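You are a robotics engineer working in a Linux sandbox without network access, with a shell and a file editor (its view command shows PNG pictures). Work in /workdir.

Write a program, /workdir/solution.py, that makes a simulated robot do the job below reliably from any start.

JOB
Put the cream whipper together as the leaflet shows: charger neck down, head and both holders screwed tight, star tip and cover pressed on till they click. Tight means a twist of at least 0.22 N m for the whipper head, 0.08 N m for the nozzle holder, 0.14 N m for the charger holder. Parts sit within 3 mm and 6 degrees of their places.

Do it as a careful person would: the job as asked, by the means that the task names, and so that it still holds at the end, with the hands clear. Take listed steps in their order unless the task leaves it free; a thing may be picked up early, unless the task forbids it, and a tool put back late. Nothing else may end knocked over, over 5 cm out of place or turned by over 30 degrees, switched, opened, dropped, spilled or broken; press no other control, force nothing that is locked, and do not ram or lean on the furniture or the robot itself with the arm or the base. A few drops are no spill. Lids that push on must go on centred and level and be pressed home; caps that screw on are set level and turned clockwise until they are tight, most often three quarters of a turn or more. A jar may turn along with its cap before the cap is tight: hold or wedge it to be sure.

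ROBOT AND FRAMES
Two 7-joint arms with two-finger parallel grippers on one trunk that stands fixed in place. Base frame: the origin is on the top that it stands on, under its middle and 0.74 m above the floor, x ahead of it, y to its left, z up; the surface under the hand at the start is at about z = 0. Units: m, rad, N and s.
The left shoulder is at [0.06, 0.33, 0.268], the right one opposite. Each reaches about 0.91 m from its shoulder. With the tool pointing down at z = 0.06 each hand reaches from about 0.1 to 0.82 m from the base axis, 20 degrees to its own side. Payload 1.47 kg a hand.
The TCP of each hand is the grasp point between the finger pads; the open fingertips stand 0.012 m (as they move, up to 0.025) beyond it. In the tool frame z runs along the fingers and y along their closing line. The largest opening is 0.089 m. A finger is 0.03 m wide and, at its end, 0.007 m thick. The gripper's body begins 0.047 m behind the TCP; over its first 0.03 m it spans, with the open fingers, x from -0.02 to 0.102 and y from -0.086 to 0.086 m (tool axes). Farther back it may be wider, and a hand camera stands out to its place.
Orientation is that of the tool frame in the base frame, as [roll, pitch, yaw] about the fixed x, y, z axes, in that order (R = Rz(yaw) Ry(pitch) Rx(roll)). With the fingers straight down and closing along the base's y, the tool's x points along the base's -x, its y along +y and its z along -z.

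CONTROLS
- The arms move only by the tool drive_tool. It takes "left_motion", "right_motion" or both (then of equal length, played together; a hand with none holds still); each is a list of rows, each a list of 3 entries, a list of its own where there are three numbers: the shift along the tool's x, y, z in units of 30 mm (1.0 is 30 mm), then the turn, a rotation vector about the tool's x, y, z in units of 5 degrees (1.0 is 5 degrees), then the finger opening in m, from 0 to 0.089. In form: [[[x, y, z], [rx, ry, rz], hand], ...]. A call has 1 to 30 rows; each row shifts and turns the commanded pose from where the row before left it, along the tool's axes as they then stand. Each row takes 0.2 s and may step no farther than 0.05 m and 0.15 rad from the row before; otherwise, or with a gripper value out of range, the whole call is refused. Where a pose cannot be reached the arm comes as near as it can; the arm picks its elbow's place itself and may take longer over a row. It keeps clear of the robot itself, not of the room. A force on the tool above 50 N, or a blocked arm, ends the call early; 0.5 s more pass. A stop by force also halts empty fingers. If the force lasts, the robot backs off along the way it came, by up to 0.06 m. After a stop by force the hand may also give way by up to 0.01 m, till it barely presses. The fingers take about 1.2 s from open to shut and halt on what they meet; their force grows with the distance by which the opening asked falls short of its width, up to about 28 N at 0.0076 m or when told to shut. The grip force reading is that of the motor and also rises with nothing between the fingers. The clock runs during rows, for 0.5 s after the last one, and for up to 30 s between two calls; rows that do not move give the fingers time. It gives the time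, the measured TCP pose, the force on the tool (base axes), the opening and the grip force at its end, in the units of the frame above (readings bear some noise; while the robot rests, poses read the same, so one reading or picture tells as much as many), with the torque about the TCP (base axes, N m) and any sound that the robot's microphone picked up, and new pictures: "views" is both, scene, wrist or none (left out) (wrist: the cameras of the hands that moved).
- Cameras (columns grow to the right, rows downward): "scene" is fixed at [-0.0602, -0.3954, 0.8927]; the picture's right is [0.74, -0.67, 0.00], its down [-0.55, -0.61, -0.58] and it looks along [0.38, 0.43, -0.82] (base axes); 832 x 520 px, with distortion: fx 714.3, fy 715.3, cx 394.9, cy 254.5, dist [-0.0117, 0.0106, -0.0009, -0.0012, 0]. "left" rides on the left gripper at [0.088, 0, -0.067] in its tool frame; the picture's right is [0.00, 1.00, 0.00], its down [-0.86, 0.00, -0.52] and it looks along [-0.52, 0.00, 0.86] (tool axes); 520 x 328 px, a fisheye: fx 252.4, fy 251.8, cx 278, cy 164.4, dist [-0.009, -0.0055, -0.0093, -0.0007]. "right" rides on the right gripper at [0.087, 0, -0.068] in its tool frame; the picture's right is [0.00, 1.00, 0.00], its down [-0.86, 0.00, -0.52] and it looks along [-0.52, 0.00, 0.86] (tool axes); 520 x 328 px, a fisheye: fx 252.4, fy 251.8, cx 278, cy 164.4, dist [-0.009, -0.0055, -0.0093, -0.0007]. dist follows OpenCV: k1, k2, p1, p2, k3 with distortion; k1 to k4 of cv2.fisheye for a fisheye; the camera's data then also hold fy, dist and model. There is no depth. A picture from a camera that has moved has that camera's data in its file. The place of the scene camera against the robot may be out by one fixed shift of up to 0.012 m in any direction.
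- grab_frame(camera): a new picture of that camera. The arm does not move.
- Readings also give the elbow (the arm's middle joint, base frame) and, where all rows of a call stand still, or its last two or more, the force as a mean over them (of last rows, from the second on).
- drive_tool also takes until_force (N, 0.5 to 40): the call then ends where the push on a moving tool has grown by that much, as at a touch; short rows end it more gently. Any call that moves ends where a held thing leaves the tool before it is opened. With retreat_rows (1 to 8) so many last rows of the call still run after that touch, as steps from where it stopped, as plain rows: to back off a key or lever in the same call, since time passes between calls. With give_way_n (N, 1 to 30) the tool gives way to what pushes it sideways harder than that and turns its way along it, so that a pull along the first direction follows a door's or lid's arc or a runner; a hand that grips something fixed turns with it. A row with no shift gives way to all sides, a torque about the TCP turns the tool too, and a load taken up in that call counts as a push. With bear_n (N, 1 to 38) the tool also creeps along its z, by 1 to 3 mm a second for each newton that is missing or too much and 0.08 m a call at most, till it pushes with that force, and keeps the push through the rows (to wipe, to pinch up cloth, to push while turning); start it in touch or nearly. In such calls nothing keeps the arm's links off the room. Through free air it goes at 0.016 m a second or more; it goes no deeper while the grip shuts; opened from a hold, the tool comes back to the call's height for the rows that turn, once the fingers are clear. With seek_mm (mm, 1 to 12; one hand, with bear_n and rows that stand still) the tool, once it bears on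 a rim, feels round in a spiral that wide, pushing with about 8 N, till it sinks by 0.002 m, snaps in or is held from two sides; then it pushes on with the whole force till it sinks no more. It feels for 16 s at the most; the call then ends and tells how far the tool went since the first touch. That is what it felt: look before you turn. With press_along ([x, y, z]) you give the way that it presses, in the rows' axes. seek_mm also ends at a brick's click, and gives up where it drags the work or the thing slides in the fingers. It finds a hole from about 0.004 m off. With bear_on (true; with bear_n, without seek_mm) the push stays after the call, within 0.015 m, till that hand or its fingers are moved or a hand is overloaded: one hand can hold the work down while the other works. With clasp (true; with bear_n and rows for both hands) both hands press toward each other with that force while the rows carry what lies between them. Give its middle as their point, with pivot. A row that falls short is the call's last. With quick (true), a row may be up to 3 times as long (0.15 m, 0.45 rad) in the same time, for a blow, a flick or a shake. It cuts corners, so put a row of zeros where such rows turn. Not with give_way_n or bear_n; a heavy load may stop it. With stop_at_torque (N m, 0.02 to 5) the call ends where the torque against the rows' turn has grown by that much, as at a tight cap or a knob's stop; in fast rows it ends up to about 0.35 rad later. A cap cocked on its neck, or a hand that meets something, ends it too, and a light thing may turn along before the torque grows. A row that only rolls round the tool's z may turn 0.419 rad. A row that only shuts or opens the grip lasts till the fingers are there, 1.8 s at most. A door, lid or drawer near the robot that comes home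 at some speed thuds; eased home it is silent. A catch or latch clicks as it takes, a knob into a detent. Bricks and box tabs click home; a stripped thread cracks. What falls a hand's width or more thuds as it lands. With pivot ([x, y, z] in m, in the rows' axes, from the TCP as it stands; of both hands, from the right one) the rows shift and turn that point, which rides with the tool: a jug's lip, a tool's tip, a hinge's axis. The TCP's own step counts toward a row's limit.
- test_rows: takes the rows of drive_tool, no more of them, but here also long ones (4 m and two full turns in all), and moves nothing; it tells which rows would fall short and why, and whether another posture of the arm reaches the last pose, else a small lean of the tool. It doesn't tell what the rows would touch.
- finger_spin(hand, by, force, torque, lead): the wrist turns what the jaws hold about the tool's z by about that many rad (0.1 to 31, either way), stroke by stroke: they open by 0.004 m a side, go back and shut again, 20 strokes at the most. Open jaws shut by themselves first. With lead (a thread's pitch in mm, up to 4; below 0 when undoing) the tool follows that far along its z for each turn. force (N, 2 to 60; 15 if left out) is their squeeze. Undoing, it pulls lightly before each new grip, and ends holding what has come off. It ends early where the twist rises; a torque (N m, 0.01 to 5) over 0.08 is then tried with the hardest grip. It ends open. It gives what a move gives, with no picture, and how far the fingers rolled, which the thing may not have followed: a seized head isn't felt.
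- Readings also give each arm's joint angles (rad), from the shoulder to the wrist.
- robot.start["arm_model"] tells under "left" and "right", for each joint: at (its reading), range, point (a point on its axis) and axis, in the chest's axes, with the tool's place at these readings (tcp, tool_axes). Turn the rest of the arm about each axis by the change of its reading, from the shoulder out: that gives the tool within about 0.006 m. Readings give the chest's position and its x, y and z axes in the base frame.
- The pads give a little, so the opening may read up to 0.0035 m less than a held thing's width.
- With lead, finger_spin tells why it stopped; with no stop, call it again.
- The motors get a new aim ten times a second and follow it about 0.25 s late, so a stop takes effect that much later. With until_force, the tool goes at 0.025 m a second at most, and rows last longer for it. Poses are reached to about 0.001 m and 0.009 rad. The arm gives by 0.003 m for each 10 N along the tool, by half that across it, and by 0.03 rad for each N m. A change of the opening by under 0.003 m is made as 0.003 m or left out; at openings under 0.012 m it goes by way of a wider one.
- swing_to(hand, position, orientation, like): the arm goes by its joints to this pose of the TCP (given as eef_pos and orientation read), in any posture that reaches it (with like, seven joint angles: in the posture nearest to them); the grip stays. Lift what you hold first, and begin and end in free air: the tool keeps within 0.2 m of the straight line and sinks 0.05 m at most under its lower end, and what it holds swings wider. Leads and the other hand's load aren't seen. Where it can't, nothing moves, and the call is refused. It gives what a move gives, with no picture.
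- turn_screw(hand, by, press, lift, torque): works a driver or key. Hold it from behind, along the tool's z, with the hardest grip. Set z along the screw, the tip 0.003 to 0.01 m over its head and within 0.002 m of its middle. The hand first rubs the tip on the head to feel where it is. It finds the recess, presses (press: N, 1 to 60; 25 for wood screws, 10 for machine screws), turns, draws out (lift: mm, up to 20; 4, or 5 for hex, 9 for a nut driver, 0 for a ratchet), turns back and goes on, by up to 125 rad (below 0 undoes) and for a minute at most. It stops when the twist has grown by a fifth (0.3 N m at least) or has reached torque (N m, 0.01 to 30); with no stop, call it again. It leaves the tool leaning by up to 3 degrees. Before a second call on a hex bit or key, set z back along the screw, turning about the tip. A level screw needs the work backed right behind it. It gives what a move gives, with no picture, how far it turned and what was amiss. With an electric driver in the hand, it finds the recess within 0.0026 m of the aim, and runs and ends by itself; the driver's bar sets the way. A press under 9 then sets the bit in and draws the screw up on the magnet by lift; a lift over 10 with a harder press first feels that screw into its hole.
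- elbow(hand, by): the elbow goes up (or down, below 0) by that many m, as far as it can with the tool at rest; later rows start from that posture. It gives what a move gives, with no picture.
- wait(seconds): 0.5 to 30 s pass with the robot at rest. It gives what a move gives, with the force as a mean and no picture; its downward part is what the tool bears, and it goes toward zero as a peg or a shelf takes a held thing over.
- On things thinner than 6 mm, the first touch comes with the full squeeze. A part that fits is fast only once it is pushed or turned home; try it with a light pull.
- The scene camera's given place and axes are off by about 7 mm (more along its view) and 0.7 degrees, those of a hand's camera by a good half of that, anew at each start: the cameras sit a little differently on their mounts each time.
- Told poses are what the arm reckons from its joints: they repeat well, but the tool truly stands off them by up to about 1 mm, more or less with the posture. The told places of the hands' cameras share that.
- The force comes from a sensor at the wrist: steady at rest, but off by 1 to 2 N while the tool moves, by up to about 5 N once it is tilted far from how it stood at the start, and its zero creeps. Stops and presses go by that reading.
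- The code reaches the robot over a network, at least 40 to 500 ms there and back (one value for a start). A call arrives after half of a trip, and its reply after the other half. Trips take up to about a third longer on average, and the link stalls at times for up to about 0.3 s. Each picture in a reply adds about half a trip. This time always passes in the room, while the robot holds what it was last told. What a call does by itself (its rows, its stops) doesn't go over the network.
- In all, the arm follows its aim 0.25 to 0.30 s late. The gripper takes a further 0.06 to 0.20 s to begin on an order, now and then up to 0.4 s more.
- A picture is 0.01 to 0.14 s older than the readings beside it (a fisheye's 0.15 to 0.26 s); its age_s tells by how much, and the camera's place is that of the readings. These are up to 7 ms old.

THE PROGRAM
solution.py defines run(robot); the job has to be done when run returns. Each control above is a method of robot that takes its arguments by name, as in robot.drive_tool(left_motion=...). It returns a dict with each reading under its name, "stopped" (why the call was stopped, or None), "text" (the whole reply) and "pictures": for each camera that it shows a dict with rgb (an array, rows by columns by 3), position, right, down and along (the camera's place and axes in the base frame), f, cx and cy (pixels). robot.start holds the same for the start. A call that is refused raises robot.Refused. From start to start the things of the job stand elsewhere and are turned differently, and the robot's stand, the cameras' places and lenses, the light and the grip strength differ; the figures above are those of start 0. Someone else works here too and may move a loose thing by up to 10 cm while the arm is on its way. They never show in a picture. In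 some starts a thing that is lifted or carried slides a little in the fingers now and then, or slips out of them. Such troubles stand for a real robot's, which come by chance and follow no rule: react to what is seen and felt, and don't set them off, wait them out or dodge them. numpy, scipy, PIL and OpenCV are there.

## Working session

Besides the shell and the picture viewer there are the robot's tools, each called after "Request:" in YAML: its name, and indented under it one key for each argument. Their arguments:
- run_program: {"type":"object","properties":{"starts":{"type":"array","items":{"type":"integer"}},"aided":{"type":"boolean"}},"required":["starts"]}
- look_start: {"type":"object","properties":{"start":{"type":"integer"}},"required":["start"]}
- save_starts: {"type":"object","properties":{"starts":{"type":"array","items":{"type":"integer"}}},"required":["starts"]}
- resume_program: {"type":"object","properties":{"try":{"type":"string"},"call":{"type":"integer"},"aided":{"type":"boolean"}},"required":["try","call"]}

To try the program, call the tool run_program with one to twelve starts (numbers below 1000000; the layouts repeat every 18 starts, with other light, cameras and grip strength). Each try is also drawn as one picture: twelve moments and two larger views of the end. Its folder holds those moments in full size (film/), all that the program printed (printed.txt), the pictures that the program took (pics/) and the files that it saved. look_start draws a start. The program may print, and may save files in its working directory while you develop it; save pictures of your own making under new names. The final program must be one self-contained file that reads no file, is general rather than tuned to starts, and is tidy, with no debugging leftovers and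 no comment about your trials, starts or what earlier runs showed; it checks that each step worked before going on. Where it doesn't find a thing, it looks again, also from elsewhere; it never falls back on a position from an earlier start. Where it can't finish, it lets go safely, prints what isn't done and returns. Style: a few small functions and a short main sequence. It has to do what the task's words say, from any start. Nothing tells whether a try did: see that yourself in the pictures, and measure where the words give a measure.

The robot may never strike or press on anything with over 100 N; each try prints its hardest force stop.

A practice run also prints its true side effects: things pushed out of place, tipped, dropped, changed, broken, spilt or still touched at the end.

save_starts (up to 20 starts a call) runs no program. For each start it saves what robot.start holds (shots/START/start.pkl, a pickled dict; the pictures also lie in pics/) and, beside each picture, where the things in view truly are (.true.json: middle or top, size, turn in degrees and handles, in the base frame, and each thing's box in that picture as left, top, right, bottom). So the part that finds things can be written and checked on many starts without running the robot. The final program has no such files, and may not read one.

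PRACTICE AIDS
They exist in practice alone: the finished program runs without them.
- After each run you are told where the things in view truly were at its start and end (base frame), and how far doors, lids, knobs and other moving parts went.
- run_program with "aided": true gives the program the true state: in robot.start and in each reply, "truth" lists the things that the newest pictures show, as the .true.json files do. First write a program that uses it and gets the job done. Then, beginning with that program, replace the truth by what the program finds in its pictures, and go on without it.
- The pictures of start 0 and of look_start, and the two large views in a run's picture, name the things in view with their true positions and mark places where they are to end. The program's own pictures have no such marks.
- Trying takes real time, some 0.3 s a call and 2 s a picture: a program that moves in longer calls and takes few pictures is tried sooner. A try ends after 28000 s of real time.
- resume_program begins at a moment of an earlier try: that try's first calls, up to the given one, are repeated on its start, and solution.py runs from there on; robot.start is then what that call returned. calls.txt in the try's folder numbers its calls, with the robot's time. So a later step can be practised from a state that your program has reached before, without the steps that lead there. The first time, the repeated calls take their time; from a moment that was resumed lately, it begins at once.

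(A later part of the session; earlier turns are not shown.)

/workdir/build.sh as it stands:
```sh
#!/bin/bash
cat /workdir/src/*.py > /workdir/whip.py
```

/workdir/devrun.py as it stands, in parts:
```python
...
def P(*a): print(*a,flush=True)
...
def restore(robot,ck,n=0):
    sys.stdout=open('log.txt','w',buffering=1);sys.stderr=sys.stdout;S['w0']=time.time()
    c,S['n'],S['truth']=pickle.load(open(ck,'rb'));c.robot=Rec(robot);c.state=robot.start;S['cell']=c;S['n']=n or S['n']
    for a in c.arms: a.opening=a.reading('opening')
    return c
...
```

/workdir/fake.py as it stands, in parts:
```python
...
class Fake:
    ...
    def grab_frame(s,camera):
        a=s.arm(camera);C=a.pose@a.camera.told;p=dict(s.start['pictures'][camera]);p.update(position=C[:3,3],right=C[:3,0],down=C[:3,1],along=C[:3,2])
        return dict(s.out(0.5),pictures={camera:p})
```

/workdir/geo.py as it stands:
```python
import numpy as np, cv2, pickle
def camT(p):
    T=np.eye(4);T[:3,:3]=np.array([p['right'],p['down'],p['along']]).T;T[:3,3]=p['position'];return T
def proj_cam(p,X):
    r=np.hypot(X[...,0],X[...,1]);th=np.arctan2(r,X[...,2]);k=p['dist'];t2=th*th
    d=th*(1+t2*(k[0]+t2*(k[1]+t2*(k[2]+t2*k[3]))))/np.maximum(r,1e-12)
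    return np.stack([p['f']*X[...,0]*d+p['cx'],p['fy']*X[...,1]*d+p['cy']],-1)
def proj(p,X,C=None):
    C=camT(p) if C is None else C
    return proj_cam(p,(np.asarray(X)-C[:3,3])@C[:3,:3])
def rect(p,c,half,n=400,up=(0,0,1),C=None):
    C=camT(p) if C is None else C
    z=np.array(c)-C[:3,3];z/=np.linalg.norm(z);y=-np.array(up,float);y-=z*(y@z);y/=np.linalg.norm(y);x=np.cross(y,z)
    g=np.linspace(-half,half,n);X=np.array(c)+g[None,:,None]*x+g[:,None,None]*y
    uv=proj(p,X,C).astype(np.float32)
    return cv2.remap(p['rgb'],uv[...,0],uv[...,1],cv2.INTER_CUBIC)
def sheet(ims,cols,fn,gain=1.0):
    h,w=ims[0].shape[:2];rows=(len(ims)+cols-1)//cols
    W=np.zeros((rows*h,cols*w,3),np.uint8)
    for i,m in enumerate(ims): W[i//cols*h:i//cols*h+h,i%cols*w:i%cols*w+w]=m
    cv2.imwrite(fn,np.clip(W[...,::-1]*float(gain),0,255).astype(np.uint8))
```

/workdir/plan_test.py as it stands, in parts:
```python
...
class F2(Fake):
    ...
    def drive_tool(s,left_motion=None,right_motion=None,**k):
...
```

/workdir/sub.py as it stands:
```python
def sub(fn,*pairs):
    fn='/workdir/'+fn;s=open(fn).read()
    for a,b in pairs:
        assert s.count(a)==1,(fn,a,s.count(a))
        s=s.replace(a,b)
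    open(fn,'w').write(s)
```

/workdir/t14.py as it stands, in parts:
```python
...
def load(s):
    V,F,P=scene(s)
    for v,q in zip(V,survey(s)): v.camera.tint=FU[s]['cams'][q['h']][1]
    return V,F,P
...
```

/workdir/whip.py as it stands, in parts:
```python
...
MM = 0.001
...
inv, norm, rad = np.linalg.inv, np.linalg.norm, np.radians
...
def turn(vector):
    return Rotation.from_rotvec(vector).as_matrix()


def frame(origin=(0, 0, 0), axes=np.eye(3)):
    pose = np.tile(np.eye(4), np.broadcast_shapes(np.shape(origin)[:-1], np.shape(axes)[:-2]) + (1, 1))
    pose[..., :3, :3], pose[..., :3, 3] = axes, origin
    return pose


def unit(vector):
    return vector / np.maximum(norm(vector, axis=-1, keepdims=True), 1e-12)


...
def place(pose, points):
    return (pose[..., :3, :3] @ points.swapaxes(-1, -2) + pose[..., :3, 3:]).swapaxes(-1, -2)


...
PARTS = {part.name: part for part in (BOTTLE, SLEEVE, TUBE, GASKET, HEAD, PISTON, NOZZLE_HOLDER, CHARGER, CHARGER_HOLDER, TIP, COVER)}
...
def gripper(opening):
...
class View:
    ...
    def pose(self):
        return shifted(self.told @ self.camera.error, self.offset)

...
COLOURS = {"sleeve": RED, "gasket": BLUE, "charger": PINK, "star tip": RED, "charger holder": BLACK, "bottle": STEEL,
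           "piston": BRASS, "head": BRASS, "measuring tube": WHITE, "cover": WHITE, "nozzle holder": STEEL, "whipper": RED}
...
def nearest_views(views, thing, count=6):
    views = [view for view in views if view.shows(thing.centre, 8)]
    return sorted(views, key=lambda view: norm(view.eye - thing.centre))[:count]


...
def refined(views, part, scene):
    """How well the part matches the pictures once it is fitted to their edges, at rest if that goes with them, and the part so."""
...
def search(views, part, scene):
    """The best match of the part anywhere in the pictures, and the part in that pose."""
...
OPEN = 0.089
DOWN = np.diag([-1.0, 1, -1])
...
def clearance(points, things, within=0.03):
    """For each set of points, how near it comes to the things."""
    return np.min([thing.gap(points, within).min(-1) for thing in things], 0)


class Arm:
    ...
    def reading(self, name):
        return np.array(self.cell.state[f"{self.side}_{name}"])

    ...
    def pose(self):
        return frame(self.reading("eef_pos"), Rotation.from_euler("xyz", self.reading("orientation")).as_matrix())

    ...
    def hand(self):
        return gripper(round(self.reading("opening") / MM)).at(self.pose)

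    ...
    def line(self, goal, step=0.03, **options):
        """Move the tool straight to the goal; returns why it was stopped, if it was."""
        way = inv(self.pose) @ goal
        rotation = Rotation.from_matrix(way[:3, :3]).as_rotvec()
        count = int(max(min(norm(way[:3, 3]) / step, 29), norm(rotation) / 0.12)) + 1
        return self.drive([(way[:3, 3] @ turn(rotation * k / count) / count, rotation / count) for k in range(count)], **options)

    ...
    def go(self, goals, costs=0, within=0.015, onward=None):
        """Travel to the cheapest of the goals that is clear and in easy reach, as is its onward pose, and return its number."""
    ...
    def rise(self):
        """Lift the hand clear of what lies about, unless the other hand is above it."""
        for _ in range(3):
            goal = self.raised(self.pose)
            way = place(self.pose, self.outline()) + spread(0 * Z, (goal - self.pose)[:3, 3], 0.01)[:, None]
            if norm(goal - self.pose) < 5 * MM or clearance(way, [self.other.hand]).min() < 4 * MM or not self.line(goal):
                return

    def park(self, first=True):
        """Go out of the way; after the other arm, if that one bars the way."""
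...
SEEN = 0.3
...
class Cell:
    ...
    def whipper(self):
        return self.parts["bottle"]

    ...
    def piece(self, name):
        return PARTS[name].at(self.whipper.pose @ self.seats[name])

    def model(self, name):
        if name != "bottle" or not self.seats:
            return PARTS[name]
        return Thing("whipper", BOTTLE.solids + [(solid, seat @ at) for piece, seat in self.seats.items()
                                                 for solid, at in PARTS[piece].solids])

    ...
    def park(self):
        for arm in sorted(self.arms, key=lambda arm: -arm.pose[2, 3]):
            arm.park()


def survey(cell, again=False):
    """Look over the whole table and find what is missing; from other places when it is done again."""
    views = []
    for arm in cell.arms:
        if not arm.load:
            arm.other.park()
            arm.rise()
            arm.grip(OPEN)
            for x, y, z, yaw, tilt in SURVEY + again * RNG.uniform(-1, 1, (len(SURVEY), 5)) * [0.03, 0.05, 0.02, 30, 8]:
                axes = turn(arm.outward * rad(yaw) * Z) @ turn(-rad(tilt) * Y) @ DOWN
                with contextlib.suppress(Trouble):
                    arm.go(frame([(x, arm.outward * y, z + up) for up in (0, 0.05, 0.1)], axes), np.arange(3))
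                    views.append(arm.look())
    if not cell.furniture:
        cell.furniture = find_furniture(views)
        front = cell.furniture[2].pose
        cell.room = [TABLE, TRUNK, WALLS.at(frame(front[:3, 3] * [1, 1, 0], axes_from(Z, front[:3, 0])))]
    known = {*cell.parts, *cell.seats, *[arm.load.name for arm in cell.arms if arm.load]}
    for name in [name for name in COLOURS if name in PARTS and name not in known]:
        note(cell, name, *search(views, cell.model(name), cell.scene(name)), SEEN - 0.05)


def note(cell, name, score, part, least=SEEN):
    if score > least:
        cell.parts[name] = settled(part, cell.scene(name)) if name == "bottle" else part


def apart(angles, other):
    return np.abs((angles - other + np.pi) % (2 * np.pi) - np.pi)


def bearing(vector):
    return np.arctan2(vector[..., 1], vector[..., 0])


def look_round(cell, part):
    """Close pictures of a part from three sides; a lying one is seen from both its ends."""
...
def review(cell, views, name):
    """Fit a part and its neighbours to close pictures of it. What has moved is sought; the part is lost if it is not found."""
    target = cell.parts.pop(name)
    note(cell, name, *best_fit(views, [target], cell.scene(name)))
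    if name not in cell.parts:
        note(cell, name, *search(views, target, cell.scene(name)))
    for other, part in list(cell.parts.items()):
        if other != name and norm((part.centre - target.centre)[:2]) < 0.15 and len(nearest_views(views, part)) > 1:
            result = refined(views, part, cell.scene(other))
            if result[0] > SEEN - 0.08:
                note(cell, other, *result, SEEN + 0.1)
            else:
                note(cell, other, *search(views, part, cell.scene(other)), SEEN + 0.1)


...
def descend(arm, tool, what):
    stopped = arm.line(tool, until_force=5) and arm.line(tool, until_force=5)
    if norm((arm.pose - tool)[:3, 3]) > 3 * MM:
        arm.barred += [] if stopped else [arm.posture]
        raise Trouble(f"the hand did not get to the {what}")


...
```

View /workdir/v/ends.png

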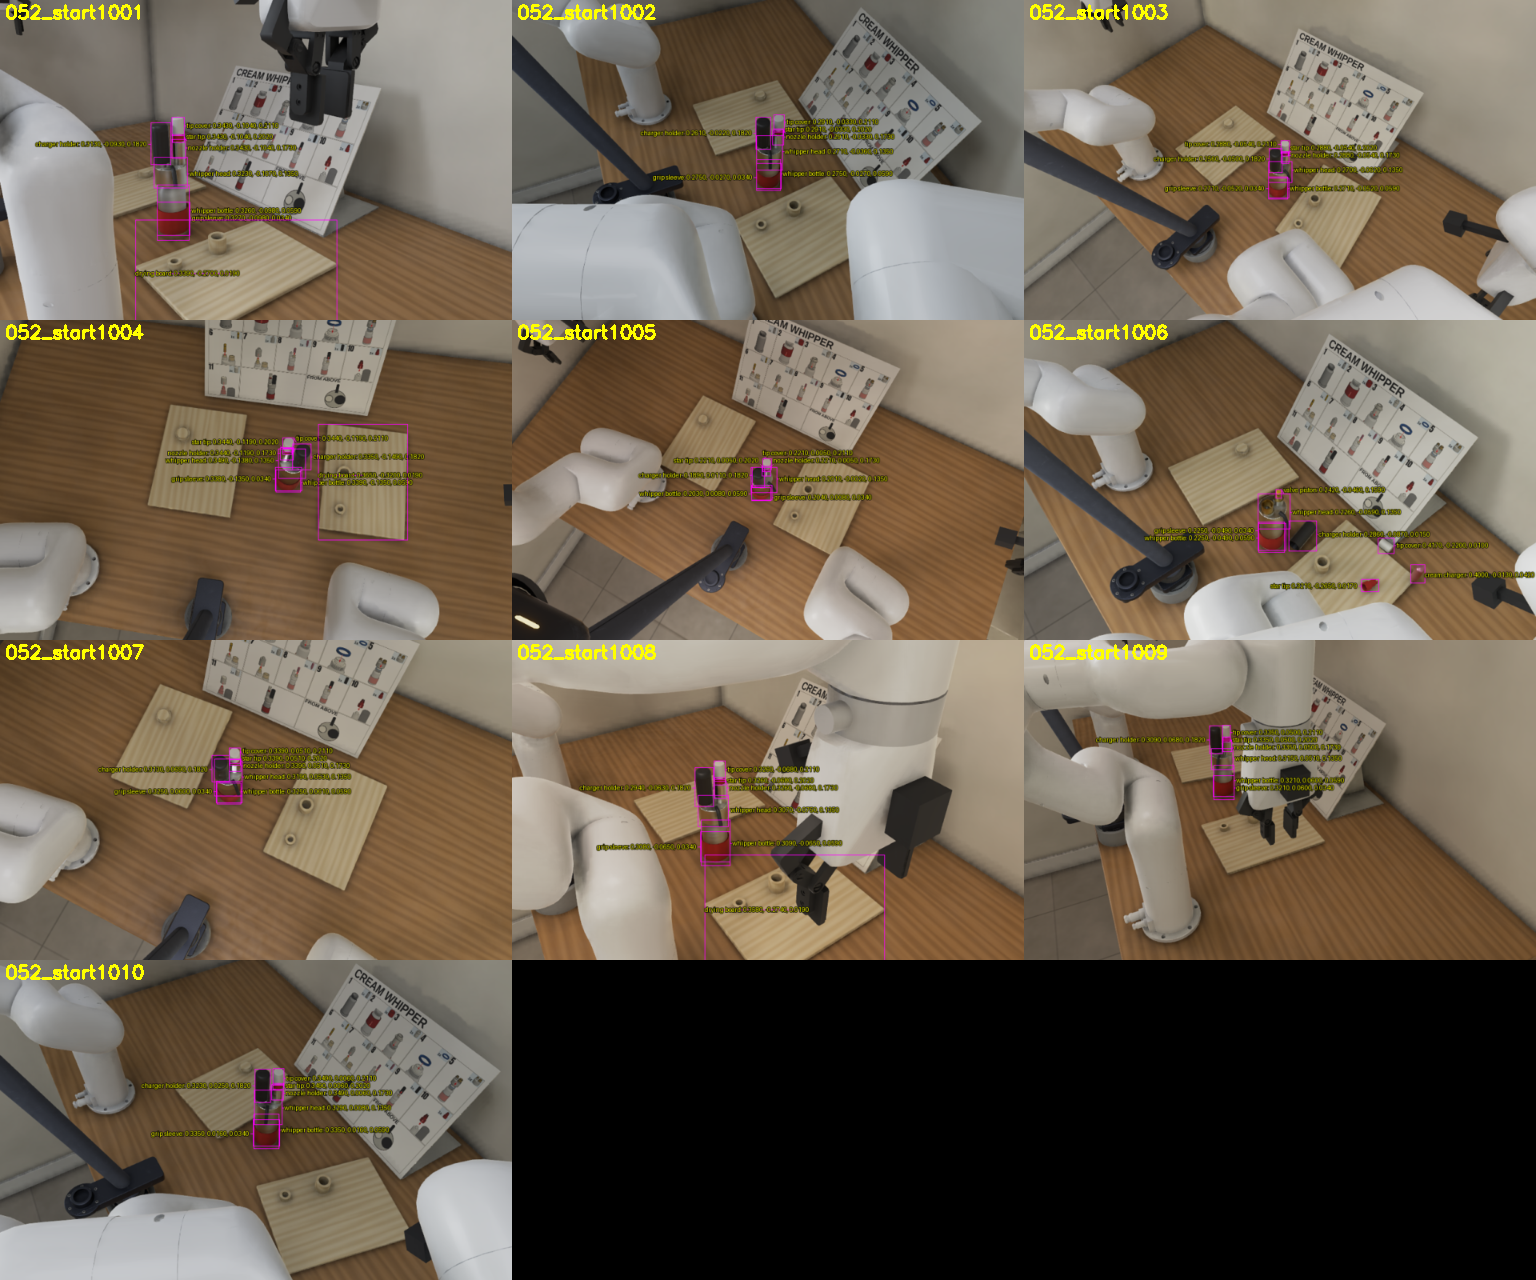

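```bash
cd /workdir && cp -r src src_ctx10 && python3 - <<'EOF'
from sub import sub
sub('src/e_tracking.py',
('''    known = {*cell.parts, *cell.seats, *[arm.load.name for arm in cell.arms if arm.load]}
    for name in [name for name in COLOURS if name in PARTS and name not in known]:
        note(cell, name, *search(views, cell.model(name), cell.scene(name)), SEEN - 0.05)
''','''    for name in [name for name in COLOURS if name in PARTS]:
        if name in cell.parts:
            follow(cell, views, name)
        elif name not in {*cell.seats, *[arm.load.name for arm in cell.arms if arm.load]}:
            note(cell, name, *search(views, cell.model(name), cell.scene(name)), SEEN - 0.05)
'''),
('''def apart(angles''','''def follow(cell, views, name):
    """Keep track of a part that the pictures show in passing. It may have moved, and could then be taken for another one."""
    part, scene = cell.parts[name], cell.scene(name)
    if len(nearest_views(views, part)) > 1:
        result = refined(views, part, scene)
        note(cell, name, *(result if result[0] > SEEN - 0.08 else search(views, part, scene)), SEEN + 0.1)


def apart(angles'''),
('''    if name not in cell.parts:
        note(cell, name, *search(views, target, cell.scene(name)))
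    for other, part in list(cell.parts.items()):
        if other != name and norm((part.centre - target.centre)[:2]) < 0.15 and len(nearest_views(views, part)) > 1:
            result = refined(views, part, cell.scene(other))
            if result[0] > SEEN - 0.08:
                note(cell, other, *result, SEEN + 0.1)
            else:
                note(cell, other, *search(views, part, cell.scene(other)), SEEN + 0.1)
''','''    for other in COLOURS:
        if other == name and name not in cell.parts:
            note(cell, name, *search(views, target, cell.scene(name)))
        elif other != name and other in cell.parts and norm((cell.parts[other].centre - target.centre)[:2]) < 0.15:
            follow(cell, views, other)
'''))
EOF
./build.sh; grep -n "def follow" -B12 -A8 whip.py; grep -E '#(52[0-9]|53[0-9]|54[0-9]) ' runs/050_start25/calls_full.txt | cut -c1-210; cat solution.py | head -0; cat runs/051*/solution.py
```

```text
1070-    for name in [name for name in COLOURS if name in PARTS]:
1071-        if name in cell.parts:
1072-            follow(cell, views, name)
1073-        elif name not in {*cell.seats, *[arm.load.name for arm in cell.arms if arm.load]}:
1074-            note(cell, name, *search(views, cell.model(name), cell.scene(name)), SEEN - 0.05)
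1075-
1076-
1077-def note(cell, name, score, part, least=SEEN):
1078-    if score > least:
1079-        cell.parts[name] = settled(part, cell.scene(name)) if name == "bottle" else part
1080-
1081-
1082:def follow(cell, views, name):
1083-    """Keep track of a part that the pictures show in passing. It may have moved, and could then be taken for another one."""
1084-    part, scene = cell.parts[name], cell.scene(name)
1085-    if len(nearest_views(views, part)) > 1:
1086-        result = refined(views, part, scene)
1087-        note(cell, name, *(result if result[0] > SEEN - 0.08 else search(views, part, scene)), SEEN + 0.1)
1088-
1089-
1090-def apart(angles, other):
  #520 1034s w1776 bottle_held drive l  p[372.7  65.5  80.9] F[ 0.2 -0.2  0. ] Mz-0.040 o69.5 g0 j7 -2.80 
  #521 1037s w1779 bottle_held drive l {'until_force': 5} p[337.1  17.2  81.2] F[0.4 0.2 0.3] Mz-0.040 o69.5 g0 j7 -2.81 
  #522 1039s w1784 bottle_held drive l  p[337.4  17.5  81.1] F[ 0.9 -0.2  0.4] Mz-0.040 o52.1 g23 j7 -2.81 
  #523 1042s w1796 come_over drive r  p[ 220.2 -520.3  349.7] F[ 1.   0.9 -0.7] Mz-0.030 o40.7 g0 j7 -2.01 
  #524 1045s w1806 come_over swing r  p[ 396.8 -299.8  326.1] F[ 0.7  1.3 -0.2] Mz-0.060 o40.7 g0 j7 -1.55 
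  #525 1047s w1815 come_over swing r  p[317.7  17.1 234.1] F[ 0.7  1.4 -0.6] Mz-0.020 o40.7 g0 j7 -1.09 
  #526 1049s w1821 look wait r {'seconds': 0.5} p[317.7  17.2 234.2] F[ 1.1  1.2 -0.6] Mz-0.020 o40.7 g0 j7 -1.09 
  #528 1052s w1836 screw_tight drive r {'until_force': 5} p[316.4  19.3 204.6] F[0.7 1.2 0. ] Mz-0.020 o40.7 g0 j7 -1.05 
  #529 1054s w1843 screw_tight drive r  p[316.4  19.1 204.5] F[0.3 0.6 0.3] Mz-0.030 o22.9 g28 j7 -1.05 
  #530 1056s w1850 screw_tight drive r  p[316.4  19.1 204.4] F[0.8 1.1 0.2] Mz-0.020 o39.9 g0 j7 -1.05 
  #531 1058s w1857 wind_back drive r  p[316.7  19.  204.3] F[ 0.5  1.4 -0.3] Mz-0.030 o39.9 g0 j7 -2.60 
  #532 1060s w1866 stroke drive r  p[316.7  18.5 203.9] F[ 2.2 -0.4  0.2] Mz-0.050 o22.9 g28 j7 -2.60 
  #533 1064s w1884 wind_on drive r {'bear_n': 3, 'stop_at_torque': np.float64(0.15000000000000002)} p[316.8  19.2 202.4] F[ 0.4 -1.8  4.4] Mz0.000 o22.9 g28 j7 2.58 
  #534 1066s w1893 stroke drive r  p[316.8  18.8 202.3] F[0.6 0.8 0. ] Mz-0.020 o40.7 g0 j7 2.58 
  #535 1070s w1906 wind_back drive r  p[317.1  19.1 200.7] F[ 1.1  1.  -0.1] Mz-0.010 o40.7 g0 j7 -2.60 
  #536 1072s w1914 stroke drive r  p[317.3  18.7 200.7] F[ 1.9 -0.9  0.1] Mz-0.040 o22.9 g28 j7 -2.60 
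  #537 1076s w1936 wind_on drive r {'bear_n': 3, 'stop_at_torque': np.float64(0.15000000000000002)} p[316.6  19.2 198.8] F[ 1.4 -0.2  2.5] Mz-0.010 o22.9 g28 j7 2.58 
  #538 1078s w1945 stroke drive r  p[316.7  19.1 197.6] F[ 0.9  1.2 -0.1] Mz-0.020 o40.3 g0 j7 2.58 
  #539 1081s w1961 wind_back drive r  p[316.6  19.  197.4] F[0.7 1.2 0. ] Mz-0.020 o40.3 g0 j7 -2.59 
  #540 1083s w1970 stroke drive r  p[317.2  18.7 197.4] F[ 2.3 -0.6 -0.3] Mz-0.020 o22.9 g28 j7 -2.59 
  #541 1087s w1993 wind_on drive r {'bear_n': 3, 'stop_at_torque': np.float64(0.15000000000000002)} p[316.6  19.4 195.8] F[ 1.2 -0.5  2.9] Mz0.000 o22.9 g27 j7 2.19 
  #542 1089s w2005 wind_on drive r {'bear_n': 3, 'stop_at_torque': np.float64(0.1)} p[316.8  19.2 195.6] F[0.9 0.2 2.6] Mz0.000 o22.9 g28 j7 2.60 
  #543 1091s w2013 stroke drive r  p[316.5  19.1 194.5] F[ 0.7  1.  -0.3] Mz-0.020 o39.9 g0 j7 2.60 
  #544 1094s w2028 wind_back drive r  p[316.5  19.4 194.4] F[ 0.8  1.6 -0.2] Mz-0.020 o39.9 g0 j7 -1.89 
  #545 1097s w2038 stroke drive r  p[316.4  19.  194.2] F[ 0.8 -0.8 -0.2] Mz-0.040 o22.9 g28 j7 -1.89 
  #546 1104s w2081 wind_on drive r {'bear_n': 3, 'stop_at_torque': np.float64(0.1)} p[316.9  18.7 193.2] F[ 1.9 -1.4  3. ] Mz-0.010 o22.9 g28 j7 0.61 
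  #547 1106s w2098 wind_on drive r {'bear_n': 3, 'stop_at_torque': np.float64(0.1)} p[316.7  18.7 193. ] F[1.5 0.1 0.5] Mz-0.140 o22.9 g28 j7 1.17 stopped in row 7 (right hand): the torque grew by the amount as
  #548 1108s w2106 creep drive r  p[316.7  18.8 193. ] F[ 0.9  0.4 -0.3] Mz0.090 o22.9 g28 j7 1.20 
  #549 1109s w2114 creep drive r  p[316.7  18.7 192.9] F[ 1.3  0.5 -0.5] Mz0.090 o22.9 g28 j7 1.23 
import numpy as np
def run(robot):
    def off(tag,r=None):
        t={t['name']:t for t in robot.grab_frame(camera='left')['truth']}
        t.update({t['name']:t for t in robot.grab_frame(camera='scene')['truth']})
        s,b=t.get('grip sleeve'),t.get('whipper bottle')
        print(tag,s and (s['centre'],s['tilt']),b and (b['centre'],b['tilt']),r and (r['right_ft_torque'],r['left_ft_torque'],r['left_ft_force'],r['right_joint angles'][6],r['stopped'] and r['stopped'][:40]))
    off('start',robot.start)
    off('stop',robot.drive_tool(right_motion=[[[0,0,0],[0,0,0.9916],0.0]]*23,bear_n=3,stop_at_torque=0.1))
    for k in range(6): off('creep',robot.drive_tool(right_motion=[[[0,0,0],[0,0,0.2],0.0]]*2))
    off('open',robot.drive_tool(right_motion=[[[0,0,0],[0,0,0],0.0404]]*2))
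    off('rise',robot.drive_tool(right_motion=[[[0,0,-0.5],[0,0,0],0.0404]]*2))
    off('let go',robot.drive_tool(left_motion=[[[0,0,0],[0,0,0],0.07]]*2))
    off('back',robot.drive_tool(left_motion=[[[0,0,-0.67],[0,0,0],0.07]]*3))
```

```bash
cd /workdir && cat > solution.py <<'EOF'
import numpy as np
def run(robot):
    S=dict(r=robot.start)
    def off(tag,r):
        S['r']=r
        t={t['name']:t for t in robot.grab_frame(camera='left')['truth']}
        t.update({t['name']:t for t in robot.grab_frame(camera='scene')['truth']})
        s,b=t.get('grip sleeve'),t.get('whipper bottle')
        print(tag,s and np.round((np.array(s['centre'])-b['centre'])*1e3,1),s and s['tilt'],b and (b['centre'],b['tilt']),r['left_ft_force'],r['right_joint angles'][6],r['stopped'] and r['stopped'][:40])
    def grip(o): off(f'grip{o}',robot.drive_tool(right_motion=[[[0,0,0],[0,0,0],o]]*2))
    def roll(to,o,most=0.4,**k):
        a=to-S['r']['right_joint angles'][6];n=int(abs(a)/most)+1
        off(f'roll{to}',robot.drive_tool(right_motion=[[[0,0,0],[0,0,a/n/np.radians(5)],o]]*n,**k))
    off('start',robot.start)
    grip(0);grip(0.0404)
    for to in (2.6,2.6,2.2):
        roll(-2.6,0.0404);grip(0);roll(to,0,bear_n=3,stop_at_torque=0.15);grip(0.0404)
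EOF
```

```text
(no output)
```

Request:
resume_program:
  try: "050_start25"
  call: 528
  aided: true

```text
start 25: the program ran to its end; ended at 1110 s after 44 calls; force stops 0; side effects: cw bottle is still touched; picture: runs/054_start25/film.png
truly, at the start (base frame, m): whipper bottle middle [0.33, 0.006, 0.059], turned -104.0 degrees; grip sleeve middle [0.246, 0.154, 0.03], turned 93.0 degrees; measuring tube middle [0.252, 0.296, 0.034], turned 58.0 degrees; gasket middle [0.436, 0.28, 0.022], turned 90.0 degrees; valve piston middle [0.319, -0.249, 0.028], turned 71.0 degrees; cream charger middle [0.387, -0.165, 0.042], turned -147.0 degrees; whipper head middle [0.356, 0.255, 0.038], turned 21.0 degrees; nozzle holder middle [0.317, -0.302, 0.011], turned 33.0 degrees; charger holder middle [0.344, -0.093, 0.024], turned -51.0 degrees; star tip middle [0.398, -0.049, 0.008], turned -97.0 degrees; tip cover middle [0.257, -0.154, 0.019], turned 39.0 degrees; drying board middle [0.381, 0.23, 0.012], turned -90.0 degrees; drying board middle [0.372, -0.17, 0.019], turned -90.0 degrees; leaflet middle [0.63, 0.03, 0.133], turned -90.0 degrees
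truly, at the end (base frame, m): whipper bottle middle [0.328, 0.004, 0.059], turned -105.0 degrees; grip sleeve middle [0.327, 0.005, 0.034], turned 50.0 degrees; cream charger middle [0.387, -0.165, 0.042], turned -147.0 degrees; whipper head middle [0.336, 0.011, 0.135], turned -51.0 degrees; nozzle holder middle [0.317, 0.018, 0.174], turned 62.0 degrees; charger holder middle [0.344, -0.093, 0.024], turned -51.0 degrees; star tip middle [0.398, -0.049, 0.008], turned -97.0 degrees; tip cover middle [0.257, -0.154, 0.019], turned 39.0 degrees; drying board middle [0.372, -0.17, 0.019], turned -90.0 degrees; drying board middle [0.381, 0.23, 0.012], turned -90.0 degrees; leaflet middle [0.63, 0.03, 0.133], turned -90.0 degrees
start [  0.   1. -25.] 0 ([0.328, 0.004, 0.059], 0) [0.8, -0.2, 0.5] -1.051 None
grip0 [  0.   1. -25.] 0 ([0.328, 0.004, 0.059], 0) [0.8, -0.1, 0.5] -1.051 None
grip0.0404 [  0.   1. -25.] 0 ([0.328, 0.004, 0.059], 0) [0.8, -0.1, 0.3] -1.051 None
roll-2.6 [  0.   1. -25.] 0 ([0.328, 0.004, 0.059], 0) [0.6, 0.2, 0.6] -2.601 None
grip0 [ -1.   0. -25.] 0 ([0.328, 0.005, 0.059], 0) [0.1, 1.2, 0.6] -2.595 None
roll2.6 [ -1.   0. -25.] 0 ([0.328, 0.005, 0.059], 0) [0.3, 1.7, 0.7] 2.578 None
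grip0.0404 [ -1.   1. -25.] 0 ([0.328, 0.004, 0.059], 0) [0.4, 0.5, 0.1] 2.58 None
roll-2.6 [ -1.   1. -25.] 0 ([0.328, 0.004, 0.059], 0) [0.3, 0.4, 0.1] -2.594 None
grip0 [ -1.   0. -25.] 0 ([0.328, 0.005, 0.059], 0) [-0.4, 1.3, 0.4] -2.588 None
roll2.6 [ -1.   0. -25.] 0 ([0.328, 0.005, 0.059], 0) [0.3, 1.0, 0.3] 2.58 None
grip0.0404 [ -1.   1. -25.] 0 ([0.328, 0.004, 0.059], 0) [0.3, 0.3, 0.3] 2.576 None
roll-2.6 [ -1.   1. -25.] 0 ([0.328, 0.004, 0.059], 0) [0.3, 0.2, 0.0] -2.592 None
grip0 [ -1.   0. -25.] 0 ([0.328, 0.005, 0.059], 0) [-0.2, 1.3, 0.4] -2.585 None
roll2.2 [ -1.   0. -25.] 0 ([0.328, 0.005, 0.059], 0) [0.3, 2.2, -0.1] 2.189 None
grip0.0404 [ -1.   1. -25.] 0 ([0.328, 0.004, 0.059], 0) [0.3, 0.8, 0.4] 2.189 None
```

```bash
cd /workdir && ls runs | tail -4; cat runs/051*/printed.txt | cut -c1-220; awk '$1>525 && $1<552' runs/050_start25/calls.txt | tr '\n' ';'; grep -c REFUSED runs/050_start25/log.txt
```

```text
052_start1008
052_start1009
052_start1010
054_start25
start ([0.336, 0.006, 0.034], 0) ([0.328, 0.005, 0.059], 0) ([-0.3, 0.02, -0.01], [-0.12, -0.15, -0.13], [-0.6, 2.5, 0.8], 0.609, None)
stop ([0.336, 0.006, 0.034], 0) ([0.327, 0.005, 0.059], 0) ([-0.24, 0.1, -0.12], [-0.02, -0.01, 0.02], [-0.3, 0.5, 0.1], 1.11, 'stopped in row 7 (right hand): the torqu')
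creep ([0.336, 0.006, 0.034], 0) ([0.327, 0.005, 0.059], 0) ([-0.2, 0.15, 0.08], [-0.03, 0.02, -0.17], [0.2, -0.1, 0.1], 1.138, None)
creep ([0.336, 0.006, 0.034], 0) ([0.327, 0.005, 0.059], 0) ([-0.22, 0.16, 0.08], [-0.03, 0.02, -0.19], [0.3, -0.2, 0.1], 1.169, None)
creep ([0.336, 0.006, 0.034], 0) ([0.327, 0.005, 0.059], 0) ([-0.19, 0.14, 0.1], [0.0, -0.02, -0.2], [0.3, -0.3, 0.0], 1.204, None)
creep ([0.336, 0.006, 0.034], 0) ([0.327, 0.005, 0.059], 0) ([-0.13, 0.13, 0.11], [-0.02, 0.02, -0.2], [0.2, -0.3, -0.1], 1.237, None)
creep ([0.336, 0.006, 0.034], 0) ([0.327, 0.005, 0.059], 0) ([-0.13, 0.16, 0.11], [-0.04, 0.03, -0.22], [0.2, -0.2, -0.1], 1.274, None)
creep ([0.336, 0.006, 0.034], 0) ([0.327, 0.005, 0.059], 0) ([-0.14, 0.14, 0.11], [-0.02, 0.0, -0.24], [0.3, -0.1, 0.0], 1.306, None)
open ([0.336, 0.006, 0.034], 0) ([0.327, 0.005, 0.059], 0) ([-0.19, 0.1, -0.03], [-0.03, 0.07, -0.04], [0.8, -0.1, 0.0], 1.316, None)
rise ([0.336, 0.006, 0.034], 0) ([0.327, 0.005, 0.059], 0) ([-0.19, 0.06, -0.04], [-0.04, 0.07, -0.09], [0.5, -0.7, 0.1], 1.302, None)
let go ([0.335, 0.006, 0.034], 0) ([0.327, 0.005, 0.059], 0) ([-0.18, 0.08, -0.03], [-0.07, 0.04, -0.04], [0.3, 0.0, -0.5], 1.302, None)
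back ([0.335, 0.006, 0.034], 0) ([0.327, 0.005, 0.059], 0) ([-0.23, 0.08, -0.04], [-0.05, 0.03, -0.12], [0.6, -0.4, -0.3], 1.302, None)
526 1048.7 s wait;527 1049.2 s grab_frame;528 1052.5 s drive_tool;529 1054.5 s drive_tool;530 1056.3 s drive_tool;531 1058.1 s drive_tool;532 1060.1 s drive_tool;533 1064.1 s drive_tool;534 1066.3 s drive_tool;535 1070.0 s drive_tool;536 1072.0 s drive_tool;537 1076.0 s drive_tool;538 1077.8 s drive_tool;539 1081.4 s drive_tool;540 1083.4 s drive_tool;541 1087.3 s drive_tool;542 1089.3 s drive_tool;543 1091.1 s drive_tool;544 1094.5 s drive_tool;545 1096.6 s drive_tool;546 1103.5 s drive_tool;547 1106.3 s drive_tool;548 1107.7 s drive_tool;549 1109.1 s drive_tool;550 1110.5 s drive_tool;551 1111.9 s drive_tool;6
```

```bash
cd /workdir && cat > solution.py <<'EOF'
import sys; sys.path.insert(0,'/workdir')
import devrun
from devrun import *
def run(robot):
    cell=restore(robot,'/workdir/runs/050_start25/ck_charger.pkl',546);L,R=cell.arms
    def off(tag):
        t={t['name']:t for t in robot.grab_frame(camera='scene')['truth']}
        t.update({t['name']:t for t in robot.grab_frame(camera='left')['truth']})
        s,b=t.get('grip sleeve'),t.get('whipper bottle')
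        P(tag,s and np.round((np.array(s['centre'])-b['centre'])*1e3,1),s and (s['tilt'],s['size']),b and (b['centre'],b['tilt']),L.reading('opening'),L.reading('gripper_force'))
    try:
        off('start');R.opening=0;R.grip(0.04);R.rise();L.opening=0.044;L.grip(0.07);L.line(L.pose@frame(-0.06*Z));cell.park()
        views=look_round(cell,cell.piece('nozzle holder'));views+=look_round(cell,cell.piece('sleeve'))
        pickle.dump([(v.lens,v.camera,v.hand.pose) for v in views],open('views.pkl','wb'))
        cell.park()
        way=unit(np.array([8.,1,0]));tools=[]
        for side in (1,-1):
            for skew in (0,15,-15):
                for tilt in (70,78):
                    tools.append(frame(cell.whipper.pose[:3,3]+0.04*Z,turn((bearing(way)+side*np.pi/2+rad(skew))*Z)@turn(rad(tilt)*Y)@DOWN)@frame(-0.012*Z))
        tools=np.array(tools);room=clearance(place(tools,gripper(85).surface),[*cell.room,*cell.things]);P(room*1e3)
        L.grip(OPEN);k=L.go(tools@frame(-0.06*Z),np.where(room>2*MM,np.tile([0,0,1,1,1,1],2),np.inf),4*MM,tools);P(k)
        descend(L,tools[k],'sleeve');off('there')
        for o in (0.063,0.058,0.054,0.07,0.05,0.07,0,0.08):
            L.grip(o);off(o)
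        L.line(L.pose@frame(-0.06*Z));off('end')
    except Exception: traceback.print_exc(file=sys.stdout)
EOF
```

```text
(no output)
```

Request:
resume_program:
  try: "050_start25"
  call: 546
  aided: true

```text
start 25: the program ran to its end; ended at 1230 s after 72 calls; force stops 0; side effects: none; picture: runs/055_start25/film.png
truly, at the start (base frame, m): whipper bottle middle [0.33, 0.006, 0.059], turned -104.0 degrees; grip sleeve middle [0.246, 0.154, 0.03], turned 93.0 degrees; measuring tube middle [0.252, 0.296, 0.034], turned 58.0 degrees; gasket middle [0.436, 0.28, 0.022], turned 90.0 degrees; valve piston middle [0.319, -0.249, 0.028], turned 71.0 degrees; cream charger middle [0.387, -0.165, 0.042], turned -147.0 degrees; whipper head middle [0.356, 0.255, 0.038], turned 21.0 degrees; nozzle holder middle [0.317, -0.302, 0.011], turned 33.0 degrees; charger holder middle [0.344, -0.093, 0.024], turned -51.0 degrees; star tip middle [0.398, -0.049, 0.008], turned -97.0 degrees; tip cover middle [0.257, -0.154, 0.019], turned 39.0 degrees; drying board middle [0.381, 0.23, 0.012], turned -90.0 degrees; drying board middle [0.372, -0.17, 0.019], turned -90.0 degrees; leaflet middle [0.63, 0.03, 0.133], turned -90.0 degrees
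truly, at the end (base frame, m): whipper bottle middle [0.323, 0.003, 0.059], turned -107.0 degrees; grip sleeve middle [0.331, 0.004, 0.034], turned 41.0 degrees; cream charger middle [0.387, -0.165, 0.042], turned -147.0 degrees; whipper head middle [0.332, 0.009, 0.135], turned -53.0 degrees; nozzle holder middle [0.313, 0.017, 0.173], turned -109.0 degrees; charger holder middle [0.344, -0.093, 0.024], turned -51.0 degrees; star tip middle [0.398, -0.049, 0.008], turned -97.0 degrees; tip cover middle [0.257, -0.154, 0.019], turned 39.0 degrees; drying board middle [0.381, 0.23, 0.012], turned -90.0 degrees; drying board middle [0.372, -0.17, 0.019], turned -90.0 degrees; leaflet middle [0.63, 0.03, 0.133], turned -90.0 degrees
```

```bash
cd /workdir; d=$(ls -d runs/*_start25 | tail -1); echo $d; cut -c1-200 $d/log.txt; ls $d/pics | grep png | tr '\n' ' '
```

```text
runs/055_start25
start [  8.   1. -25.] (0, [0.059, 0.059, 0.045]) ([0.328, 0.005, 0.059], 0) 0.0521 22.7
[12.  -0.9 10.2 -0.7 13.  -0.9 -2.4 -4.4 -2.5 -4.4 -1.4 -4.4]
0
there [  8.   1. -25.] (0, [0.059, 0.059, 0.045]) ([0.328, 0.004, 0.059], 0) 0.0884 0.0
0.063 [  8.   1. -25.] (0, [0.059, 0.059, 0.045]) ([0.323, 0.003, 0.059], 0) 0.0632 1.9
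0.058 [  8.   1. -25.] (0, [0.059, 0.059, 0.045]) ([0.323, 0.003, 0.059], 0) 0.0632 13.5
0.054 [  8.   1. -25.] (0, [0.059, 0.059, 0.045]) ([0.323, 0.003, 0.059], 0) 0.0632 27.3
0.07 [  8.   1. -25.] (0, [0.059, 0.059, 0.045]) ([0.323, 0.003, 0.059], 0) 0.0695 0.1
0.05 [  8.   1. -25.] (0, [0.059, 0.059, 0.045]) ([0.323, 0.003, 0.059], 0) 0.0632 27.5
0.07 [  8.   1. -25.] (0, [0.059, 0.059, 0.045]) ([0.323, 0.003, 0.059], 0) 0.0695 0.0
0 [  8.   1. -25.] (0, [0.059, 0.059, 0.045]) ([0.323, 0.003, 0.059], 0) 0.0632 28.3
0.08 [  8.   1. -25.] (0, [0.059, 0.059, 0.045]) ([0.323, 0.003, 0.059], 0) 0.0796 0.0
end [  8.   1. -25.] (0, [0.059, 0.059, 0.045]) ([0.323, 0.003, 0.059], 0) 0.0796 0.1
603_scene.png 604_left.png 619_left.png 623_left.png 626_left.png 630_left.png 633_left.png 640_left.png 647_scene.png 648_left.png 650_scene.png 651_left.png 653_scene.png 654_left.png 656_scene.png 657_left.png 659_scene.png 660_left.png 662_scene.png 663_left.png 665_scene.png 666_left.png 668_scene.png 669_left.png 671_scene.png 672_left.png 674_scene.png 675_left.png 
```

```bash
cd /workdir && python3 - <<'EOF'
import cv2,numpy as np
d='runs/055_start25/pics/'
ims=[cv2.imread(d+f) for f in ('630_left.png','633_left.png','640_left.png','648_left.png','669_left.png','675_left.png')]
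ims=[cv2.resize(i[30:300,130:430],None,fx=1.75,fy=1.75,interpolation=cv2.INTER_CUBIC) for i in ims]
cv2.imwrite('v/s.png',np.vstack([np.hstack(ims[:3]),np.hstack(ims[3:])]))
EOF
```

```text
(no output)
```

View /workdir/v/s.png

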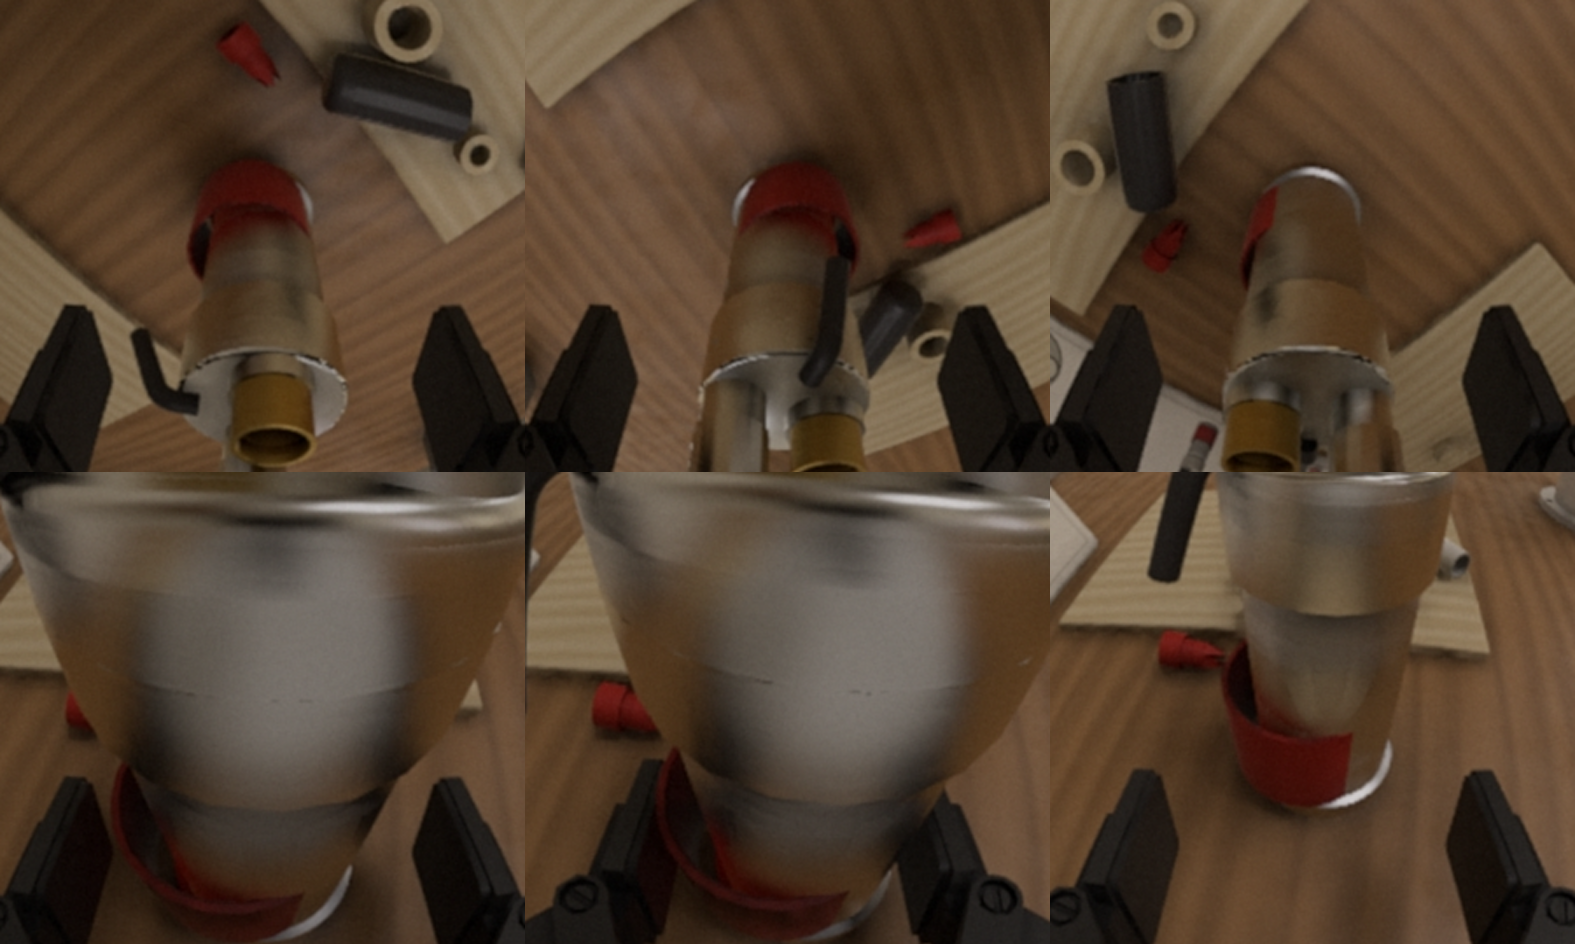

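```bash
cd /workdir && cat > solution.py <<'EOF'
import numpy as np
def run(robot):
    def off(tag,r):
        t={t['name']:t for t in robot.grab_frame(camera='left')['truth']}
        t.update({t['name']:t for t in robot.grab_frame(camera='scene')['truth']})
        s,b=t.get('grip sleeve'),t.get('whipper bottle')
        print(tag,s and np.round((np.array(s['centre'])-b['centre'])*1e3,1),s and (s['tilt'],s.get('yaw')),b and (b['centre'],b['tilt']),r['left_ft_force'],r['right_joint angles'][6],r['stopped'] and r['stopped'][:40])
        return s
    print(off('start',robot.start))
    off('slow',robot.drive_tool(right_motion=[[[0,0,0],[0,0,2.5/29/np.radians(5)],0.0]]*29,bear_n=3,stop_at_torque=0.1))
EOF
```

```text
(no output)
```

Request:
resume_program:
  try: "050_start25"
  call: 545
  aided: true

```text
start 25: the program ran to its end; ended at 1107 s after 5 calls; force stops 0; side effects: cw bottle is still touched; cw nozzle is still touched; picture: runs/056_start25/film.png
truly, at the start (base frame, m): whipper bottle middle [0.33, 0.006, 0.059], turned -104.0 degrees; grip sleeve middle [0.246, 0.154, 0.03], turned 93.0 degrees; measuring tube middle [0.252, 0.296, 0.034], turned 58.0 degrees; gasket middle [0.436, 0.28, 0.022], turned 90.0 degrees; valve piston middle [0.319, -0.249, 0.028], turned 71.0 degrees; cream charger middle [0.387, -0.165, 0.042], turned -147.0 degrees; whipper head middle [0.356, 0.255, 0.038], turned 21.0 degrees; nozzle holder middle [0.317, -0.302, 0.011], turned 33.0 degrees; charger holder middle [0.344, -0.093, 0.024], turned -51.0 degrees; star tip middle [0.398, -0.049, 0.008], turned -97.0 degrees; tip cover middle [0.257, -0.154, 0.019], turned 39.0 degrees; drying board middle [0.381, 0.23, 0.012],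 turned -90.0 degrees; drying board middle [0.372, -0.17, 0.019], turned -90.0 degrees; leaflet middle [0.63, 0.03, 0.133], turned -90.0 degrees
truly, at the end (base frame, m): whipper bottle middle [0.328, 0.005, 0.059], turned -105.0 degrees; grip sleeve middle [0.336, 0.006, 0.034], turned 44.0 degrees; cream charger middle [0.387, -0.165, 0.042], turned -147.0 degrees; whipper head middle [0.336, 0.012, 0.135], turned -51.0 degrees; nozzle holder middle [0.316, 0.019, 0.173], turned -107.0 degrees; charger holder middle [0.344, -0.093, 0.024], turned -51.0 degrees; star tip middle [0.398, -0.049, 0.008], turned -97.0 degrees; tip cover middle [0.257, -0.154, 0.019], turned 39.0 degrees; drying board middle [0.372, -0.17, 0.019], turned -90.0 degrees; drying board middle [0.381, 0.23, 0.012], turned -90.0 degrees; leaflet middle [0.63, 0.03, 0.133], turned -90.0 degrees
start [  8.   1. -25.] (0, 44.0) ([0.328, 0.005, 0.059], 0) [1.0, 1.7, 0.5] -1.887 None
{'name': 'grip sleeve', 'centre': [0.336, 0.006, 0.034], 'size': [0.059, 0.059, 0.045], 'yaw': 44.0, 'tilt': 0, 'foot_top_z': [0.012, 0.057]}
slow [  8.   1. -25.] (0, 44.0) ([0.328, 0.005, 0.059], 0) [-0.8, 2.4, 0.1] 0.609 None
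```

```bash
cd /workdir && cat > solution.py <<'EOF'
import numpy as np
def run(robot):
    t={t['name']:t for t in robot.grab_frame(camera='left')['truth']}
    t.update({t['name']:t for t in robot.grab_frame(camera='scene')['truth']})
    s,b=t.get('grip sleeve'),t.get('whipper bottle');r=robot.start
    print(np.round((np.array(s['centre'])-b['centre'])*1e3,1),s['yaw'],b['yaw'],r['left_ft_force'],r['right_joint angles'][6])
EOF
```

```text
(no output)
```

Request:
resume_program:
  try: "050_start25"
  call: 536
  aided: true

```text
start 25: the program ran to its end; ended at 1074 s after 2 calls; force stops 0; side effects: cw bottle is still touched; cw nozzle is still touched; picture: runs/057_start25/film.png
truly, at the start (base frame, m): whipper bottle middle [0.33, 0.006, 0.059], turned -104.0 degrees; grip sleeve middle [0.246, 0.154, 0.03], turned 93.0 degrees; measuring tube middle [0.252, 0.296, 0.034], turned 58.0 degrees; gasket middle [0.436, 0.28, 0.022], turned 90.0 degrees; valve piston middle [0.319, -0.249, 0.028], turned 71.0 degrees; cream charger middle [0.387, -0.165, 0.042], turned -147.0 degrees; whipper head middle [0.356, 0.255, 0.038], turned 21.0 degrees; nozzle holder middle [0.317, -0.302, 0.011], turned 33.0 degrees; charger holder middle [0.344, -0.093, 0.024], turned -51.0 degrees; star tip middle [0.398, -0.049, 0.008], turned -97.0 degrees; tip cover middle [0.257, -0.154, 0.019], turned 39.0 degrees; drying board middle [0.381, 0.23, 0.012], turned -90.0 degrees; drying board middle [0.372, -0.17, 0.019], turned -90.0 degrees; leaflet middle [0.63, 0.03, 0.133], turned -90.0 degrees
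truly, at the end (base frame, m): whipper bottle middle [0.328, 0.005, 0.059], turned -105.0 degrees; grip sleeve middle [0.327, 0.005, 0.034], turned 50.0 degrees; cream charger middle [0.387, -0.165, 0.042], turned -147.0 degrees; whipper head middle [0.336, 0.011, 0.135], turned -51.0 degrees; nozzle holder middle [0.317, 0.018, 0.177], turned -88.0 degrees; charger holder middle [0.344, -0.093, 0.024], turned -51.0 degrees; star tip middle [0.398, -0.049, 0.008], turned -97.0 degrees; tip cover middle [0.257, -0.154, 0.019], turned 39.0 degrees; drying board middle [0.372, -0.17, 0.019], turned -90.0 degrees; drying board middle [0.381, 0.23, 0.012], turned -90.0 degrees; leaflet middle [0.63, 0.03, 0.133], turned -90.0 degrees
[ -1.   0. -25.] 50.0 -105.0 [-0.1, 1.0, 0.3] -2.595
```

Request:
resume_program:
  try: "050_start25"
  call: 541
  aided: true

```text
start 25: the program ran to its end; ended at 1089 s after 2 calls; force stops 0; side effects: cw bottle is still touched; cw nozzle is still touched; picture: runs/058_start25/film.png
truly, at the start (base frame, m): whipper bottle middle [0.33, 0.006, 0.059], turned -104.0 degrees; grip sleeve middle [0.246, 0.154, 0.03], turned 93.0 degrees; measuring tube middle [0.252, 0.296, 0.034], turned 58.0 degrees; gasket middle [0.436, 0.28, 0.022], turned 90.0 degrees; valve piston middle [0.319, -0.249, 0.028], turned 71.0 degrees; cream charger middle [0.387, -0.165, 0.042], turned -147.0 degrees; whipper head middle [0.356, 0.255, 0.038], turned 21.0 degrees; nozzle holder middle [0.317, -0.302, 0.011], turned 33.0 degrees; charger holder middle [0.344, -0.093, 0.024], turned -51.0 degrees; star tip middle [0.398, -0.049, 0.008], turned -97.0 degrees; tip cover middle [0.257, -0.154, 0.019], turned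 39.0 degrees; drying board middle [0.381, 0.23, 0.012], turned -90.0 degrees; drying board middle [0.372, -0.17, 0.019], turned -90.0 degrees; leaflet middle [0.63, 0.03, 0.133], turned -90.0 degrees
truly, at the end (base frame, m): whipper bottle middle [0.328, 0.005, 0.059], turned -105.0 degrees; grip sleeve middle [0.336, 0.006, 0.034], turned 44.0 degrees; cream charger middle [0.387, -0.165, 0.042], turned -147.0 degrees; whipper head middle [0.336, 0.011, 0.135], turned -51.0 degrees; nozzle holder middle [0.317, 0.018, 0.174], turned 60.0 degrees; charger holder middle [0.344, -0.093, 0.024], turned -51.0 degrees; star tip middle [0.398, -0.049, 0.008], turned -97.0 degrees; tip cover middle [0.257, -0.154, 0.019], turned 39.0 degrees; drying board middle [0.372, -0.17, 0.019], turned -90.0 degrees; drying board middle [0.381, 0.23, 0.012], turned -90.0 degrees; leaflet middle [0.63, 0.03, 0.133], turned -90.0 degrees
[  8.   1. -25.] 44.0 -105.0 [0.4, 1.7, 0.0] 2.19
```

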